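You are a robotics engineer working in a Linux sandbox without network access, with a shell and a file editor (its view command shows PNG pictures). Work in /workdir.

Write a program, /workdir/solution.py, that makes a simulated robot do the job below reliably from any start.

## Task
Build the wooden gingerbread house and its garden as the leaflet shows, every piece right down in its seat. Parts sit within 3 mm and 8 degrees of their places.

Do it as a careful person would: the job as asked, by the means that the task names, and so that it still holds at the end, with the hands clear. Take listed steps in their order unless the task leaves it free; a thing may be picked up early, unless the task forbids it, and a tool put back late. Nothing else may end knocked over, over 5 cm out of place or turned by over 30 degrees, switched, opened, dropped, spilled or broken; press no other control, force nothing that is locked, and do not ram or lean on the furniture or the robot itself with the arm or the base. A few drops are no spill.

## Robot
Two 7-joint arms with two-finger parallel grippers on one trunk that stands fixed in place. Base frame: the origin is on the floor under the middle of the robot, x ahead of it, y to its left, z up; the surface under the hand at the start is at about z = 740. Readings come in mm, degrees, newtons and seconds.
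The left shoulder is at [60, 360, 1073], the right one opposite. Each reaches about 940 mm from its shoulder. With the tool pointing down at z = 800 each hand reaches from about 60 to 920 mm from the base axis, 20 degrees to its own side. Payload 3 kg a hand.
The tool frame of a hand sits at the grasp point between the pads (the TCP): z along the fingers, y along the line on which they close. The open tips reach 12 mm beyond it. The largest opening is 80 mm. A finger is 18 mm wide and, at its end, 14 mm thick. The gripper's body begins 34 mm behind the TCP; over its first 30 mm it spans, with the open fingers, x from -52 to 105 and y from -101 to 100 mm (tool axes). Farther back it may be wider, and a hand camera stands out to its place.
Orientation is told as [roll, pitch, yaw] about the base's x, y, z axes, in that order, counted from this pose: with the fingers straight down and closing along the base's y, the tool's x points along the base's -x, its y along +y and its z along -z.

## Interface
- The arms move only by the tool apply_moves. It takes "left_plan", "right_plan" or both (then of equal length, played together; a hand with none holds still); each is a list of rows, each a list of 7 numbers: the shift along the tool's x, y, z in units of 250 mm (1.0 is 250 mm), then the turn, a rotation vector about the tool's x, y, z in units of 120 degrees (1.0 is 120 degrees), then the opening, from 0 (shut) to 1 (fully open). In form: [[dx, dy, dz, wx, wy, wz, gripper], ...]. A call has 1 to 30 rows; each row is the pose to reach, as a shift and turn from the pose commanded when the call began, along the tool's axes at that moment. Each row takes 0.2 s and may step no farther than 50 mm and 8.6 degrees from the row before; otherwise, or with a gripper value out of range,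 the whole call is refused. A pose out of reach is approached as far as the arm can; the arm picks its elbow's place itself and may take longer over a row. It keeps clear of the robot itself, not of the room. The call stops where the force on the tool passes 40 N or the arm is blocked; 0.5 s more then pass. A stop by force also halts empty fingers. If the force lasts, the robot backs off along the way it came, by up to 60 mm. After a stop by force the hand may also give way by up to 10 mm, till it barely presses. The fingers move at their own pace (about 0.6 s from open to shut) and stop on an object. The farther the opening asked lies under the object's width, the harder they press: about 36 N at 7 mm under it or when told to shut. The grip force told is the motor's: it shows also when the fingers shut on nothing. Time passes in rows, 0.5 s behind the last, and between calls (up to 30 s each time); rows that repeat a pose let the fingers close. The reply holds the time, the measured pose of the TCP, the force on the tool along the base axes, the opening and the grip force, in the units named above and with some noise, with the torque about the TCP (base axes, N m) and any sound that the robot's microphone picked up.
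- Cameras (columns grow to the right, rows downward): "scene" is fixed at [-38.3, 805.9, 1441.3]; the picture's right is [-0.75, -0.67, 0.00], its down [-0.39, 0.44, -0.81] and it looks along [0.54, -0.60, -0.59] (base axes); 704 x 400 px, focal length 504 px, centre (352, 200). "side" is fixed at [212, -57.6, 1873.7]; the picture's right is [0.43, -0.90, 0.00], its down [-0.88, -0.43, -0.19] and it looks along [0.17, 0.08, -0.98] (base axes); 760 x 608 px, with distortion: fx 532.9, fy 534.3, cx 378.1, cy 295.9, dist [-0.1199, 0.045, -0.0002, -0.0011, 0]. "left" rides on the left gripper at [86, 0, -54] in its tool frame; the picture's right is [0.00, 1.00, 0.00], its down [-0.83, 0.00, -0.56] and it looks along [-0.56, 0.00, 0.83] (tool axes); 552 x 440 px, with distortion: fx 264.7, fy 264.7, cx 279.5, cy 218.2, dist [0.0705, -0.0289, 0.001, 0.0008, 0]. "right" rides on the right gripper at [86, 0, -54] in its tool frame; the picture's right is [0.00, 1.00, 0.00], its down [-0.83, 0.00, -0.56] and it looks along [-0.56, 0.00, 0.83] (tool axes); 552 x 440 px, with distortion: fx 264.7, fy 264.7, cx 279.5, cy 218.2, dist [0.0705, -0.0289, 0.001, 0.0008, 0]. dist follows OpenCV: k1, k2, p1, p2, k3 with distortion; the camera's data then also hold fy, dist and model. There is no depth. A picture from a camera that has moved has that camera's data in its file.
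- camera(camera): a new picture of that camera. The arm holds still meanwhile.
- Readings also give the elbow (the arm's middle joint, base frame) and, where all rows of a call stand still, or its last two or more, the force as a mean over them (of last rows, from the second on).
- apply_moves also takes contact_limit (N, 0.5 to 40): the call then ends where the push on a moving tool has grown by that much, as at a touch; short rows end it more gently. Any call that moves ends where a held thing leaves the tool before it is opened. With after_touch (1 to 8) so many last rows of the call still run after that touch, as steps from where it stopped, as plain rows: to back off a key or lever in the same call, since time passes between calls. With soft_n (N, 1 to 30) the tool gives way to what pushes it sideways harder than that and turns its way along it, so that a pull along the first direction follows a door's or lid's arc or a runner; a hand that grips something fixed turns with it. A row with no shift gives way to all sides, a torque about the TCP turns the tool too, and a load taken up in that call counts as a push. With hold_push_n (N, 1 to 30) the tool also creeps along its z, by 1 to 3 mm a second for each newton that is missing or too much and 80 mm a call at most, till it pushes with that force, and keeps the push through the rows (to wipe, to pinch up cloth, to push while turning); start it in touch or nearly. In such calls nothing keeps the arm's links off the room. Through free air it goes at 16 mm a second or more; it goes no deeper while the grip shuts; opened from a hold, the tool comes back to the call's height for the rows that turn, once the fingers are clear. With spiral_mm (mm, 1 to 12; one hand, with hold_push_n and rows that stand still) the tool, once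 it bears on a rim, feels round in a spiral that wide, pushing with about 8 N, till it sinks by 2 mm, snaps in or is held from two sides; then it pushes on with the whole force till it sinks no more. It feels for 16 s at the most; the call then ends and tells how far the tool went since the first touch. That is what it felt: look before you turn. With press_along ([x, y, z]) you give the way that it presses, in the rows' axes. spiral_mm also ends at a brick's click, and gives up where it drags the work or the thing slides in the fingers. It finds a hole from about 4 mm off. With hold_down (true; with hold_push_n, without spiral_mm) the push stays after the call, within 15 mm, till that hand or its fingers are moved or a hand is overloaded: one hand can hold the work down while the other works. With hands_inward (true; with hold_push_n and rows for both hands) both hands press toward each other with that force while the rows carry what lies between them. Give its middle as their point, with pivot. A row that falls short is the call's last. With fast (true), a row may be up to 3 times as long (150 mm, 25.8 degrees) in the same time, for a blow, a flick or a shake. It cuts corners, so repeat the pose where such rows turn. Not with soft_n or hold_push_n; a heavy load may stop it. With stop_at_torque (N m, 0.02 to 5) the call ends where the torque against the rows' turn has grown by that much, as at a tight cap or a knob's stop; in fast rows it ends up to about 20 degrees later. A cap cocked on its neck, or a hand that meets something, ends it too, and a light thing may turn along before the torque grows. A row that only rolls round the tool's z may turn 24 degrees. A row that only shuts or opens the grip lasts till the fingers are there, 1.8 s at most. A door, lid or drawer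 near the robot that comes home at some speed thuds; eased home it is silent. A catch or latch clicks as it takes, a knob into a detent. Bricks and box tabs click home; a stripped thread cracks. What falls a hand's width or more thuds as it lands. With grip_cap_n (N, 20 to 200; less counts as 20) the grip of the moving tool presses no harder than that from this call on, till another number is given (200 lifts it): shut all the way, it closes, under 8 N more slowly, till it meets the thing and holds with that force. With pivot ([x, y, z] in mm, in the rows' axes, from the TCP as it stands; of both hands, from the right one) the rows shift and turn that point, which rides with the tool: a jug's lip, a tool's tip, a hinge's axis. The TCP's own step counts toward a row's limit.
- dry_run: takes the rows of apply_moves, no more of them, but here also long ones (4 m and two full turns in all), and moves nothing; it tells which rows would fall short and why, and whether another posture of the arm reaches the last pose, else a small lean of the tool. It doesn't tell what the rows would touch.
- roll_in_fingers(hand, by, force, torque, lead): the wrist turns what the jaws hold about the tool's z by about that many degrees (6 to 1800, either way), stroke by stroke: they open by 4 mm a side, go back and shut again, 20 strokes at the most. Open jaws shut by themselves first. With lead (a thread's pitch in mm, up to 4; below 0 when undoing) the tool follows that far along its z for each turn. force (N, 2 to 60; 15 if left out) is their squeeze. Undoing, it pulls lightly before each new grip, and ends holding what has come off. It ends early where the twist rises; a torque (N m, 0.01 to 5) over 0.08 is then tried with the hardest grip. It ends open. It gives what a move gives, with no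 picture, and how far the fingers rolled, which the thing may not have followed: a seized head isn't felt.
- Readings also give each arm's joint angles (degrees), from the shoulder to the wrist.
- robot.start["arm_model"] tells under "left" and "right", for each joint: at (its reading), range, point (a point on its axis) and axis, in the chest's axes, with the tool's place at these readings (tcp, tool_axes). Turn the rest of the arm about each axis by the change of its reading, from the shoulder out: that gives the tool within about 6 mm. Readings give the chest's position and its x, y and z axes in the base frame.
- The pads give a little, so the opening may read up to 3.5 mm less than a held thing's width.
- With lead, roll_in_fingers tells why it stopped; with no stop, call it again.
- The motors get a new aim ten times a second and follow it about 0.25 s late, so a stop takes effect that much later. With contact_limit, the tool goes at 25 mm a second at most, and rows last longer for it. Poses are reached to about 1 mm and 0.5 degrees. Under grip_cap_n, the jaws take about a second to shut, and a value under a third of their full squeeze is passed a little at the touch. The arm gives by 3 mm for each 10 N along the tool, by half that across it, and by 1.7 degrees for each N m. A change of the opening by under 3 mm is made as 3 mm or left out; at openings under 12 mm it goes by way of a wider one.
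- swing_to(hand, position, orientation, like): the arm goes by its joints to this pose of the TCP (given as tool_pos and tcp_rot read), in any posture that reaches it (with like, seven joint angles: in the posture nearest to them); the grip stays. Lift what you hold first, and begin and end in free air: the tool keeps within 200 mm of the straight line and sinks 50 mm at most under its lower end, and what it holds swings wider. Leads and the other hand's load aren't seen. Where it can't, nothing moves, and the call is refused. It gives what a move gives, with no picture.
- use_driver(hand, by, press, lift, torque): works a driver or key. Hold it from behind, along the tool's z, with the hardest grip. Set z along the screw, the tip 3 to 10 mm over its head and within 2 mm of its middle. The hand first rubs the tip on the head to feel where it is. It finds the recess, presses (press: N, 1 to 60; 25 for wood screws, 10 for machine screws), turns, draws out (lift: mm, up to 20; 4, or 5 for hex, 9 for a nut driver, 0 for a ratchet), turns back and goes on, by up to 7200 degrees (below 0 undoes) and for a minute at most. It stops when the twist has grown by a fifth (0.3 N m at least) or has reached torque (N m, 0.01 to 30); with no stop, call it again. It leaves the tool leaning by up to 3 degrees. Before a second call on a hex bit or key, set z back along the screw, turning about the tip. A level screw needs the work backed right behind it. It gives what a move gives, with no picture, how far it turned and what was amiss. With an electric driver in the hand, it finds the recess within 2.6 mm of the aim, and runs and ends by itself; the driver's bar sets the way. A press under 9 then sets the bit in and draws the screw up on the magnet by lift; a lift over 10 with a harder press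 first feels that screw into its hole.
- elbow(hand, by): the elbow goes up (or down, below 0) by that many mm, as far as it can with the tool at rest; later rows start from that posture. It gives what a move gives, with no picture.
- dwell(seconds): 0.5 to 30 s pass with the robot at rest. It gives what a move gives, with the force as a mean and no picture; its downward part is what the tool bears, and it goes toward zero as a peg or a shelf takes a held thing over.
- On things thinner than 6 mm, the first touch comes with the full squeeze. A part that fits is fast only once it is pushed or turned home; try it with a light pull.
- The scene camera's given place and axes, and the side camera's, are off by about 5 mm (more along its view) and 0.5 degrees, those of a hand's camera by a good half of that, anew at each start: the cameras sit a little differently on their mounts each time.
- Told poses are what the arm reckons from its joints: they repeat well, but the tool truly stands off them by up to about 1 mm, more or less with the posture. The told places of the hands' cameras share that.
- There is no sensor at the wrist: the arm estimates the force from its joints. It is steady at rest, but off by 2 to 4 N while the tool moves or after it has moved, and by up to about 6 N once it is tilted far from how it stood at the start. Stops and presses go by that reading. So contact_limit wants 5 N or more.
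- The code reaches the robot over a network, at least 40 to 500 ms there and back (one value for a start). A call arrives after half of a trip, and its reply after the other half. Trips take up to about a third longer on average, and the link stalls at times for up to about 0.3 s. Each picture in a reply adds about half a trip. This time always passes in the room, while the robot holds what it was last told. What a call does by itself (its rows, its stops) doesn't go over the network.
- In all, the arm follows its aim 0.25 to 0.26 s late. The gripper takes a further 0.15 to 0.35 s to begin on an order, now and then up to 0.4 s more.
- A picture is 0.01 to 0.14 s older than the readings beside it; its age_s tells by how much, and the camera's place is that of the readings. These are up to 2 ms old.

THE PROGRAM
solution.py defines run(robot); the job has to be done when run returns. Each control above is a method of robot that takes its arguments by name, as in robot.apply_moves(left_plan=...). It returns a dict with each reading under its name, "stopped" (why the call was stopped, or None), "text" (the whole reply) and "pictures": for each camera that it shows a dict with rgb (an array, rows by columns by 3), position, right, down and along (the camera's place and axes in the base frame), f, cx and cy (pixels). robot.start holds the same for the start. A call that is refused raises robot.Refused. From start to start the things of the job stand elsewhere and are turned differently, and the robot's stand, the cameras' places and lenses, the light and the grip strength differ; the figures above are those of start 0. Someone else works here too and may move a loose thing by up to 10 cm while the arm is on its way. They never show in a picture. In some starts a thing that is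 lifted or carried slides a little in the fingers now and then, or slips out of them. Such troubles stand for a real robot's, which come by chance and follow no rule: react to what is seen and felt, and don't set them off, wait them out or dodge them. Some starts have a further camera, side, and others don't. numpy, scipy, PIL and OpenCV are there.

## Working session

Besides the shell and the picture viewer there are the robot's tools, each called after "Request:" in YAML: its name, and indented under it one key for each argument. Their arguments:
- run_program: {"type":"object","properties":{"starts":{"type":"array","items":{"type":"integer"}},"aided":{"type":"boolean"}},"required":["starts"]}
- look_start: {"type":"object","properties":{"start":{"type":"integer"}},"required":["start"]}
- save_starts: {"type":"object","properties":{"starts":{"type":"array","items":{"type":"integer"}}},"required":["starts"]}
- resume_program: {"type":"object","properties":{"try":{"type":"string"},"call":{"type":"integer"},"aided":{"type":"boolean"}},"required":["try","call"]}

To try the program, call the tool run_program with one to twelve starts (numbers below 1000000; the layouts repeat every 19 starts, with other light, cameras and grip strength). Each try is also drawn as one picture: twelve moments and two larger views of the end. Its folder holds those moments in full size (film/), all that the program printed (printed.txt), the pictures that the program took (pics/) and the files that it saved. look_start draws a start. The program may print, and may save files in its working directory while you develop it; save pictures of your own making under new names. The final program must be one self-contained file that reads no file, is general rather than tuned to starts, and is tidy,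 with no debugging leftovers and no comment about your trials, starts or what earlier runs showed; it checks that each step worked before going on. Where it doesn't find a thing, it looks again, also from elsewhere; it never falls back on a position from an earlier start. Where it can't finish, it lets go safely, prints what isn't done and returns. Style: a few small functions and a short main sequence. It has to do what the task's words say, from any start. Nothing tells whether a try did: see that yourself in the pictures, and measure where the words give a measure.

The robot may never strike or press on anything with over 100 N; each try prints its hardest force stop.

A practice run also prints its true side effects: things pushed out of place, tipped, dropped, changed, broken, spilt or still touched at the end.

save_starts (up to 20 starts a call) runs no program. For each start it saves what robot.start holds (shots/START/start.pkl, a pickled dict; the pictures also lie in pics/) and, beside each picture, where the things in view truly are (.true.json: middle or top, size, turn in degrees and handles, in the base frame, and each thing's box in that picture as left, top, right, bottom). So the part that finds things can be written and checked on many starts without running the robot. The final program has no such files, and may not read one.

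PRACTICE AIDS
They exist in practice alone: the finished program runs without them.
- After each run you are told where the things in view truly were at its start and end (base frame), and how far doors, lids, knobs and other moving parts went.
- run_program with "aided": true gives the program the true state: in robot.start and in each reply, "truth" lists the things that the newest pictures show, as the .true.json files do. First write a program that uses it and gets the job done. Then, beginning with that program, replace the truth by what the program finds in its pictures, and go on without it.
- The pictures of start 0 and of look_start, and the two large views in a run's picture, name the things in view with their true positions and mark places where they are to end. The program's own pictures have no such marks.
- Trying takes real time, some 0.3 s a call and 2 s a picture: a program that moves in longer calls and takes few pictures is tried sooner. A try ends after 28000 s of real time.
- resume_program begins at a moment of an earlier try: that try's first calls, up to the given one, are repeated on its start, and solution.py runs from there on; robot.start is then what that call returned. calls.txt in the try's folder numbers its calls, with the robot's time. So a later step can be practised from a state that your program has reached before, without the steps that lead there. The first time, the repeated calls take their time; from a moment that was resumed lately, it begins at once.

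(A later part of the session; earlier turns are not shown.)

```bash
cd /workdir/dev; ls ../runs/040_start58/pics | grep png | sort -n | tr '\n' ' ' | fold -w 200 | head -60; grep -n camera ../runs/040_start58/calls.txt | awk -F: '{print $2}' | awk '{printf "%s@%s ", $1,$2}' | fold -w 200; cat ../runs/040_start58/pics/$(ls ../runs/040_start58/pics | grep json | sort -n | sed -n 100p)
```

```text
000_left.png 000_right.png 000_scene.png 000_side.png 006_left.png 009_left.png 013_left.png 016_left.png 020_left.png 026_right.png 029_right.png 033_right.png 036_right.png 040_right.png 046_right.p
ng 049_right.png 053_right.png 056_right.png 062_left.png 066_left.png 070_left.png 073_left.png 077_left.png 084_left.png 086_left.png 098_left.png 100_left.png 109_left.png 119_right.png 122_right.p
ng 133_right.png 135_right.png 144_right.png 152_right.png 154_right.png 166_right.png 168_right.png 178_right.png 185_right.png 188_right.png 200_right.png 202_right.png 211_right.png 222_left.png 22
4_left.png 237_left.png 239_left.png 249_left.png 257_left.png 259_left.png 269_left.png 271_left.png 281_left.png 287_left.png 289_left.png 300_left.png 302_left.png 312_left.png 318_left.png 320_lef
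t.png 331_left.png 333_left.png 342_left.png 350_left.png 352_left.png 362_left.png 364_left.png 373_left.png 380_left.png 382_left.png 390_left.png 396_left.png 398_left.png 403_left.png 408_left.png
 415_left.png 417_left.png 425_left.png 436_left.png 439_left.png 442_left.png 446_left.png 449_left.png 452_left.png 455_left.png 458_left.png 461_left.png 464_left.png 468_left.png 471_left.png 478_
left.png 480_left.png 488_left.png 493_left.png 495_left.png 500_left.png 504_left.png 511_left.png 514_left.png 526_left.png 528_left.png 537_left.png 546_right.png 548_right.png 558_right.png 567_ri
ght.png 570_right.png 573_right.png 576_right.png 579_right.png 582_right.png 589_left.png 593_left.png 596_left.png 602_right.png 605_right.png 608_right.png 611_right.png 614_right.png 618_right.png
 623_left.png 626_left.png 629_left.png 632_left.png 635_left.png 640_right.png 643_right.png 646_right.png 649_right.png 652_right.png 656_right.png 659_right.png 662_right.png 665_right.png 668_righ
t.png 671_right.png 676_left.png 679_left.png 682_left.png 688_right.png 691_right.png 694_right.png 697_right.png 700_right.png 703_right.png 706_right.png 709_right.png 712_right.png 717_left.png 72
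0_left.png 724_left.png 727_left.png 730_left.png 735_right.png 738_right.png 741_right.png 744_right.png 747_right.png 750_right.png 753_right.png 756_right.png 760_right.png 763_right.png 766_right.
png 775_right.png 777_right.png 787_right.png 789_right.png 795_right.png 803_right.png 810_right.png 825_right.png 827_right.png 833_right.png 840_right.png 847_right.png 862_right.png 864_right.png 
870_right.png 877_right.png 885_right.png 899_right.png 901_right.png 907_right.png 915_right.png 922_right.png 929_right.png 931_right.png 937_right.png 944_right.png 952_right.png 967_right.png 969_
right.png 976_right.png 985_right.png 991_right.png 994_right.png 997_right.png 1000_right.png 1003_right.png 1006_right.png 1012_right.png 1015_right.png 1018_right.png 1021_right.png 1024_right.png 
1027_right.png 1030_right.png 1033_right.png 1036_right.png 1039_right.png 1042_right.png 1045_right.png 1055_left.png 1057_left.png 1067_left.png 1069_left.png 1078_left.png 1082_left.png 1085_left.p
ng 1088_left.png 1091_left.png 1094_left.png 1097_left.png 1103_right.png 1106_right.png 1110_right.png 1113_right.png 1116_right.png 1119_right.png 1125_left.png 1128_left.png 1131_left.png 1134_left
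.png 1137_left.png 1142_right.png 1145_right.png 1148_right.png 1151_right.png 1154_right.png 1157_right.png 1160_right.png 1163_right.png 1167_right.png 1170_right.png 1173_right.png 1178_left.png 11
81_left.png 1184_left.png 1189_right.png 1192_right.png 1195_right.png 1198_right.png 1201_right.png 1204_right.png 1207_right.png 1210_right.png 1213_right.png 1218_left.png 1221_left.png 1224_left.p
ng 1227_left.png 1230_left.png 1236_right.png 1239_right.png 1242_right.png 1245_right.png 1248_right.png 1251_right.png 1254_right.png 1257_right.png 1260_right.png 1263_right.png 1266_right.png 1272
_left.png 1275_left.png 1278_left.png 1281_left.png 1284_left.png 1287_left.png 1294_right.png 1297_right.png 1300_right.png 1303_right.png 1306_right.png 1309_right.png 1315_left.png 1318_left.png 13
21_left.png 1324_left.png 1327_left.png 1332_right.png 1335_right.png 1338_right.png 1341_right.png 1344_right.png 1347_right.png 1350_right.png 1353_right.png 1356_right.png 1359_right.png 1363_right
.png 1368_left.png 1371_left.png 1374_left.png 1379_right.png 1382_right.png 1385_right.png 1388_right.png 1391_right.png 1394_right.png 1397_right.png 1400_right.png 1403_right.png 1408_left.png 1411
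_left.png 1414_left.png 1417_left.png 1420_left.png 1425_right.png 1428_right.png 1431_right.png 1434_right.png 1437_right.png 1441_right.png 1444_right.png 1447_right.png 1450_right.png 1453_right.pn
g 1456_right.png 1462_left.png 1465_left.png 1468_left.png 1471_left.png 1474_left.png 1477_left.png 1483_right.png 1486_right.png 1489_right.png 1492_right.png 1495_right.png 1498_right.png 1505_left
.png 1508_left.png 1511_left.png 1514_left.png 1517_left.png 1522_right.png 1525_right.png 1528_right.png 1531_right.png 1534_right.png 1537_right.png 1540_right.png 1543_right.png 1546_right.png 1549
_right.png 1552_right.png 1557_left.png 1560_left.png 1563_left.png 1568_right.png 1571_right.png 1574_right.png 1577_right.png 1580_right.png 1583_right.png 1587_right.png 1590_right.png 1593_right.p
ng 1598_left.png 1601_left.png 1604_left.png 1607_left.png 1610_left.png 1615_right.png 1618_right.png 1621_right.png 1624_right.png 1627_right.png 1630_right.png 1633_right.png 1636_right.png 1639_ri
ght.png 1642_right.png 1645_right.png 1651_left.png 1654_left.png 1657_left.png 1660_left.png 1663_left.png 1666_left.png 1673_right.png 1676_right.png 1679_right.png 1682_right.png 1685_right.png 168
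8_right.png 1691_right.png 1694_right.png 1697_right.png 1700_right.png 1703_right.png 1706_right.png 1711_left.png 1714_left.png 1717_left.png 1720_left.png 1723_left.png 1728_right.png 1731_right.pn
g 1734_right.png 1737_right.png 1740_right.png 1743_right.png 1746_right.png 1749_right.png 1752_right.png 1755_right.png 1758_right.png 1764_left.png 1767_left.png 1770_left.png 1775_right.png 1778_r
ight.png 1781_right.png 1784_right.png 1787_right.png 1790_right.png 1793_right.png 1796_right.png 1799_right.png 1804_left.png 1807_left.png 1810_left.png 1813_left.png 1816_left.png 1821_right.png 1
824_right.png 1827_right.png 1830_right.png 1833_right.png 1836_right.png 1839_right.png 1842_right.png 1845_right.png 1848_right.png 1851_right.png 5@5.2 8@7.5 11@10.4 14@13.2 17@15.9 22@22.0 25@24.4 28@27.3 31@30.0 34@32.9 38@50.2 41@54.4 44@58.7 47@61.9 52@72.2 55@75.0 58@79.2 61@83.6 64@86.8 70@120.5 72@121.9 82@133.5 84@134.9 92@145.0 101@158
.7 103@160.0 113@171.6 115@173.0 123@182.4 130@191.3 132@192.6 143@207.9 145@209.3 154@219.7 161@228.7 163@230.0 174@245.3 176@246.8 184@256.5 194@271.4 196@272.8 208@293.0 210@294.6 219@307.2 226@319
.0 228@320.3 238@331.4 240@332.7 249@345.1 255@350.4 257@351.7 267@363.3 269@364.7 278@377.9 284@383.2 286@384.4 296@395.7 298@397.1 307@409.9 314@418.7 316@419.9 326@430.6 328@432.1 336@441.7 343@457
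.3 345@458.7 352@466.9 358@479.9 360@481.4 365@487.5 369@491.4 376@506.5 378@507.7 385@515.2 396@533.1 399@535.8 402@540.0 405@544.4 408@546.6 411@549.1 414@561.2 417@563.9 420@568.1 423@572.5 426@574
.6 429@577.1 436@597.9 438@599.2 445@606.6 450@613.7 452@615.3 457@621.4 461@625.6 468@635.8 470@637.1 482@660.7 484@662.3 492@672.5 501@686.0 503@687.3 513@696.9 521@710.3 524@713.0 527@717.2 530@721
.6 533@723.8 536@726.3 543@746.5 546@750.9 549@754.1 555@775.8 558@778.5 561@782.7 564@787.1 567@789.3 570@791.8 575@805.4 578@807.7 581@810.6 584@813.4 587@816.1 592@822.2 595@824.5 598@827.6 601@830
.3 604@833.2 607@847.2 610@850.0 613@854.1 616@858.5 619@860.7 622@863.2 627@876.3 630@878.9 633@881.8 638@888.8 641@891.4 644@894.1 647@903.3 650@906.0 653@910.2 656@914.7 659@916.8 662@919.4 667@933
.2 670@935.6 673@938.5 676@941.3 679@944.1 684@949.9 687@952.2 690@955.2 693@958.0 696@960.7 699@975.0 702@977.7 705@981.8 708@986.2 711@988.3 714@991.0 723@1009.5 725@1010.8 735@1020.6 737@1022.0 743
@1027.8 750@1050.4 757@1072.8 771@1107.0 773@1108.8 779@1114.2 786@1136.6 793@1159.4 807@1193.5 809@1195.8 815@1201.9 822@1224.2 829@1246.9 843@1281.0 845@1282.8 851@1288.7 858@1311.3 865@1333.7 872@1
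342.8 874@1344.2 880@1349.7 887@1371.7 894@1394.6 909@1431.1 911@1432.4 918@1439.3 927@1458.5 932@1467.2 935@1470.0 938@1474.2 941@1478.6 944@1480.7 947@1483.2 953@1493.6 956@1496.3 959@1500.5 962@150
4.9 965@1507.0 968@1509.6 971@1520.2 974@1522.9 977@1527.1 980@1531.5 983@1533.6 986@1536.2 995@1555.7 997@1557.0 1007@1569.0 1009@1570.7 1018@1581.2 1022@1588.1 1025@1590.8 1028@1595.0 1031@1599.4 10
34@1601.5 1037@1604.0 1043@1623.8 1046@1626.8 1049@1630.9 1052@1635.3 1055@1637.5 1058@1640.2 1064@1666.0 1067@1668.5 1070@1671.6 1073@1674.4 1076@1677.2 1081@1683.3 1084@1685.8 1087@1689.0 1090@1691.
9 1093@1694.6 1096@1709.0 1099@1711.8 1102@1716.0 1105@1720.4 1108@1722.5 1111@1725.1 1116@1738.9 1119@1741.7 1122@1744.4 1127@1751.6 1130@1754.2 1133@1757.0 1136@1766.7 1139@1769.5 1142@1773.6 1145@1
778.0 1148@1780.2 1151@1782.8 1156@1797.4 1159@1799.9 1162@1802.9 1165@1805.6 1168@1808.4 1173@1814.0 1176@1816.4 1179@1819.3 1182@1822.1 1185@1824.8 1188@1839.5 1191@1842.2 1194@1846.4 1197@1850.8 12
00@1853.0 1203@1855.5 1209@1872.7 1212@1875.5 1215@1879.6 1218@1884.0 1221@1886.2 1224@1888.7 1230@1909.6 1233@1912.4 1236@1916.5 1239@1920.9 1242@1923.1 1245@1925.6 1251@1952.9 1254@1955.5 1257@1958.
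4 1260@1961.4 1263@1964.1 1268@1970.3 1271@1972.6 1274@1975.8 1277@1978.5 1280@1981.2 1283@1995.4 1286@1998.2 1289@2002.3 1292@2006.7 1295@2008.8 1298@2011.5 1303@2025.7 1306@2028.2 1309@2031.0 1314@2
038.2 1317@2041.2 1320@2044.0 1323@2054.1 1326@2056.9 1329@2061.1 1332@2065.4 1335@2067.6 1338@2070.1 1343@2085.2 1346@2087.5 1349@2090.5 1352@2093.3 1355@2096.0 1360@2101.6 1363@2104.0 1366@2107.1 13
69@2109.8 1372@2112.6 1375@2127.4 1378@2130.2 1381@2134.4 1384@2138.8 1387@2140.9 1390@2143.5 1396@2161.0 1399@2163.8 1402@2168.0 1405@2172.4 1408@2174.5 1411@2177.2 1417@2199.0 1420@2202.5 1423@2206.
7 1426@2211.1 1429@2213.3 1432@2215.9 1438@2244.6 1441@2247.0 1444@2250.1 1447@2253.0 1450@2255.8 1455@2261.9 1458@2264.3 1461@2267.2 1464@2270.0 1467@2272.8 1470@2288.4 1473@2291.2 1476@2295.5 1479@2
299.9 1482@2302.0 1485@2304.6 1490@2319.3 1493@2321.9 1496@2324.8 1501@2332.0 1504@2334.7 1507@2337.5 1510@2347.8 1513@2350.5 1516@2354.7 1519@2359.1 1522@2361.2 1525@2363.8 1530@2379.1 1533@2381.7 15
36@2384.8 1539@2387.5 1542@2390.3 1547@2396.1 1550@2398.4 1553@2401.3 1556@2404.2 1559@2407.0 1562@2421.6 1565@2424.3 1568@2428.5 1571@2432.9 1574@2435.1 1577@2437.6 1583@2453.9 1586@2456.7 1589@2460.
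8 1592@2465.2 1595@2467.3 1598@2469.9 1604@2490.5 1607@2493.3 1610@2497.8 1613@2502.2 1616@2504.3 1619@2506.8 1622@2526.4 1625@2529.2 1628@2533.3 1631@2537.7 1634@2539.8 1637@2542.4 1642@2556.6 1645@2
558.9 1648@2562.0 1651@2564.8 1654@2567.5 1659@2573.6 1662@2576.0 1665@2578.9 1668@2581.7 1671@2584.4 1674@2598.7 1677@2601.4 1680@2605.6 1683@2610.0 1686@2612.2 1689@2614.7 1694@2629.5 1697@2632.8 17
00@2635.6 1705@2642.8 1708@2645.4 1711@2648.2 1714@2658.0 1717@2660.7 1720@2664.9 1723@2669.3 1726@2671.4 1729@2674.0 1734@2689.2 1737@2691.6 1740@2694.6 1743@2697.4 1746@2700.1 1751@2705.8 1754@2708.
1 1757@2711.2 1760@2714.0 1763@2716.8 1766@2732.7 1769@2735.4 1772@2739.6 1775@2744.0 1778@2746.3 1781@2748.8 {"position": [759.4, 16.3, 1048.5], "right": [0.0197, -0.9998, -0.0017], "down": [-0.8266, -0.0172, 0.5625], "along": [-0.5624, -0.0096, -0.8268], "f": 264.7, "cx": 279.5, "cy": 218.2, "fy": 264.7, "dist": [0.0705, -0.0289, 0.001, 0.0008, 0], "model": "radial", "age_s": 0.045}
```

```bash
cd /workdir/dev; OMP_NUM_THREADS=1 python fin3.py 040_start59 578 30 -90 040_start60 628 -70 -90 040_start61 643 85 -88 040_start61 643 85 -88; cp /tmp/m.png /tmp/m3.png;  OMP_NUM_THREADS=1 python fin2.py 040_start59 578 30 -90 040_start60 628 -70 -90 040_start61 643 85 -88; ls ../runs/040_start59
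```

```text
040_start59 10 [-0.2  0.5 -0.3] 1° 0.95 | [-0.1 -0.1 -0.4] 1° 0.96 | [-0.1  0.5 -0.7] 1° 0.97 | [ 0.  -0.3 -0.5] 1° 0.97 | [-0.6  0.2 -0.8] 1° 0.79 | [-0.6 -0.3  0. ] 1° 0.78 |
040_start60 10 [-0.1  0.4  2.4] 0° 0.73 | [-0.4  0.1  2.2] 0° 0.74 | [-0.5  0.6  2.2] 0° 0.67 | [-0.2 -0.2  0.9] 1° 0.67 | [ 0.5 -0.2 -0.2] 1° 0.68 | [-1.1  0.7  1.4] 2° 0.64 |
040_start61 10 [-0.1  0.5 -0.4] 0° 0.94 | [-0.1  0.1 -0.7] 1° 0.94 | [-0.3 -0.1 -0.5] 0° 0.96 | [-0.2 -0.1 -0.2] 1° 0.96 | [-0.5  0.1 -1.3] 1° 0.78 | [-0.2 -0.1 -1.2] 1° 0.74 |
040_start61 10 [-0.1  0.5 -0.4] 0° 0.94 | [-0.1  0.1 -0.7] 1° 0.94 | [-0.3 -0.1 -0.5] 0° 0.96 | [-0.2 -0.1 -0.2] 1° 0.96 | [-0.5  0.1 -1.3] 1° 0.78 | [-0.2 -0.1 -1.2] 1° 0.74 |
040_start59 [ 0.3  0.6 -1.4] 0.84 [-0.2  0.  -1.6] 0.91 [ 0.3  0.2 -1.6] 0.85 [-0.5  0.  -1.4] 0.92 [ 0.7  0.  -1.2] 0.69 [-0.4  0.1 -1.9] 0.73
040_start60 [-0.3  0.1 -2.3] 0.58 [-0.2 -0.6 -2.7] 0.60 [-0.3  0.3 -3. ] 0.54 [-0.8 -0.3 -3.1] 0.52 [-0.8 -0.1 -0.5] 0.55 [-0.2 -0.1 -1.3] 0.51
040_start61 [ 0.2 -0.  -1. ] 0.54 [ 0.6 -0.4  1.6] 0.61 [ 1.  -0.5  3.5] 0.64 [1.2 0.3 3.7] 0.62 [ 0.8 -0.5  2.6] 0.58 [0.6 1.1 3.4] 0.55
calls.txt
film
film.png
pics
printed.txt
solution.py
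```

View /tmp/m.png

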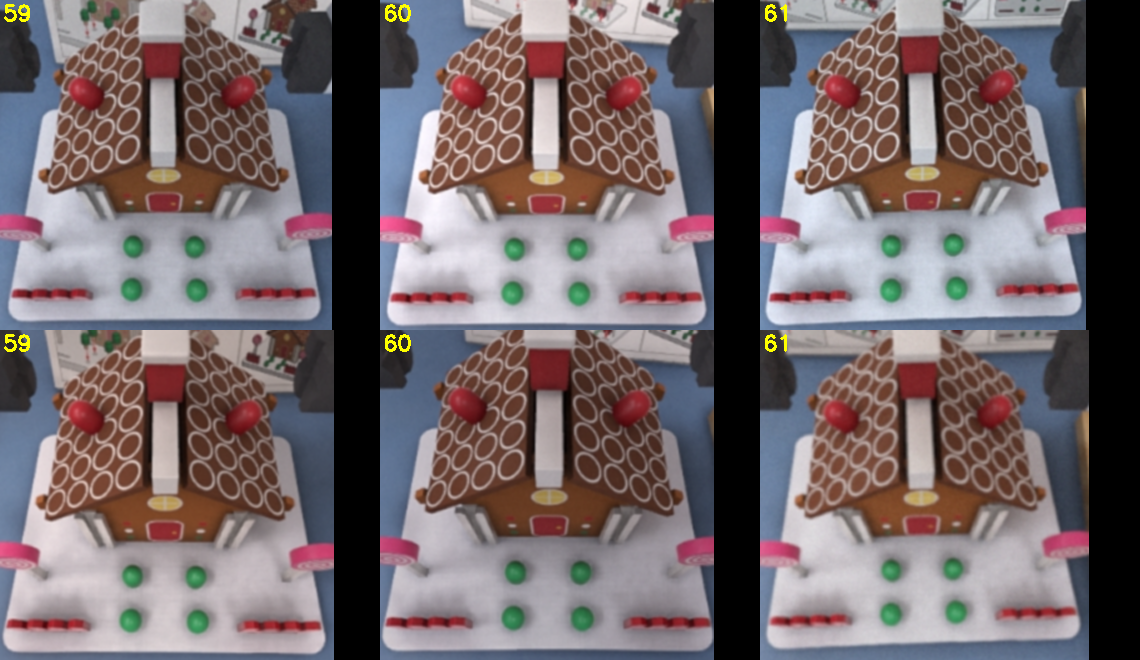

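View /workdir/runs/040_start60/film.png

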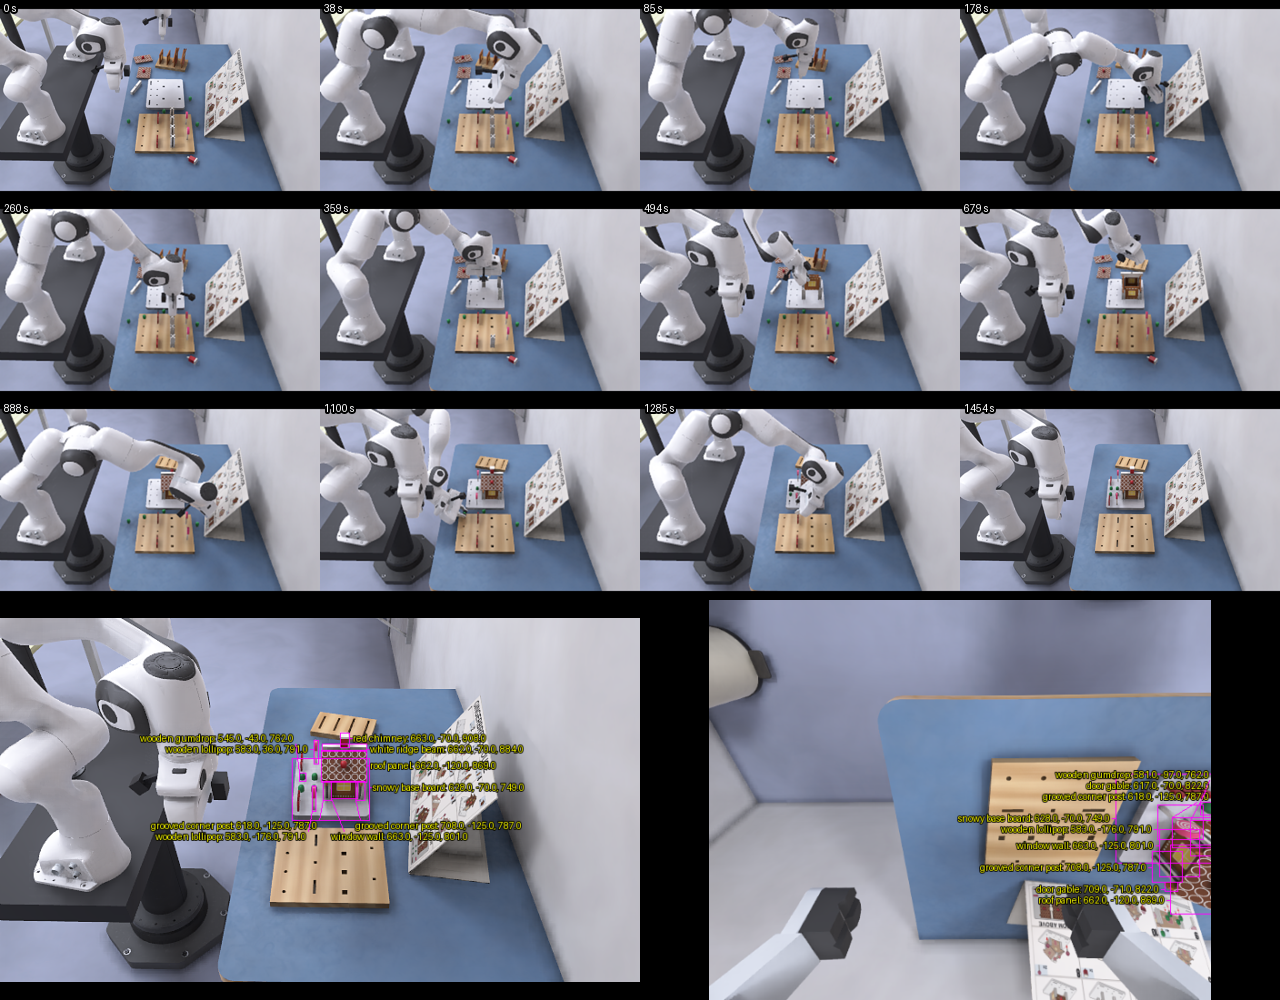

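```bash
cd /workdir/dev; python - <<'E'
import cv2,numpy as np
ids=['546_right','548_right','558_right','567_right','576_right','766_right','775_right','777_right','787_right','789_right','795_right','803_right','810_right','825_right','827_right','833_right','931_right','967_right','969_right','985_right']
T=[]
for i in ids:
    im=cv2.imread(f'../runs/040_start58/pics/{i}.png'); im=cv2.resize(im,(386,308)); cv2.putText(im,i,(3,20),0,.7,(0,255,255),2); T.append(im)
cv2.imwrite('/tmp/a.png',np.vstack([np.hstack(T[k:k+5]) for k in range(0,20,5)]))
E
```

```text
(no output)
```

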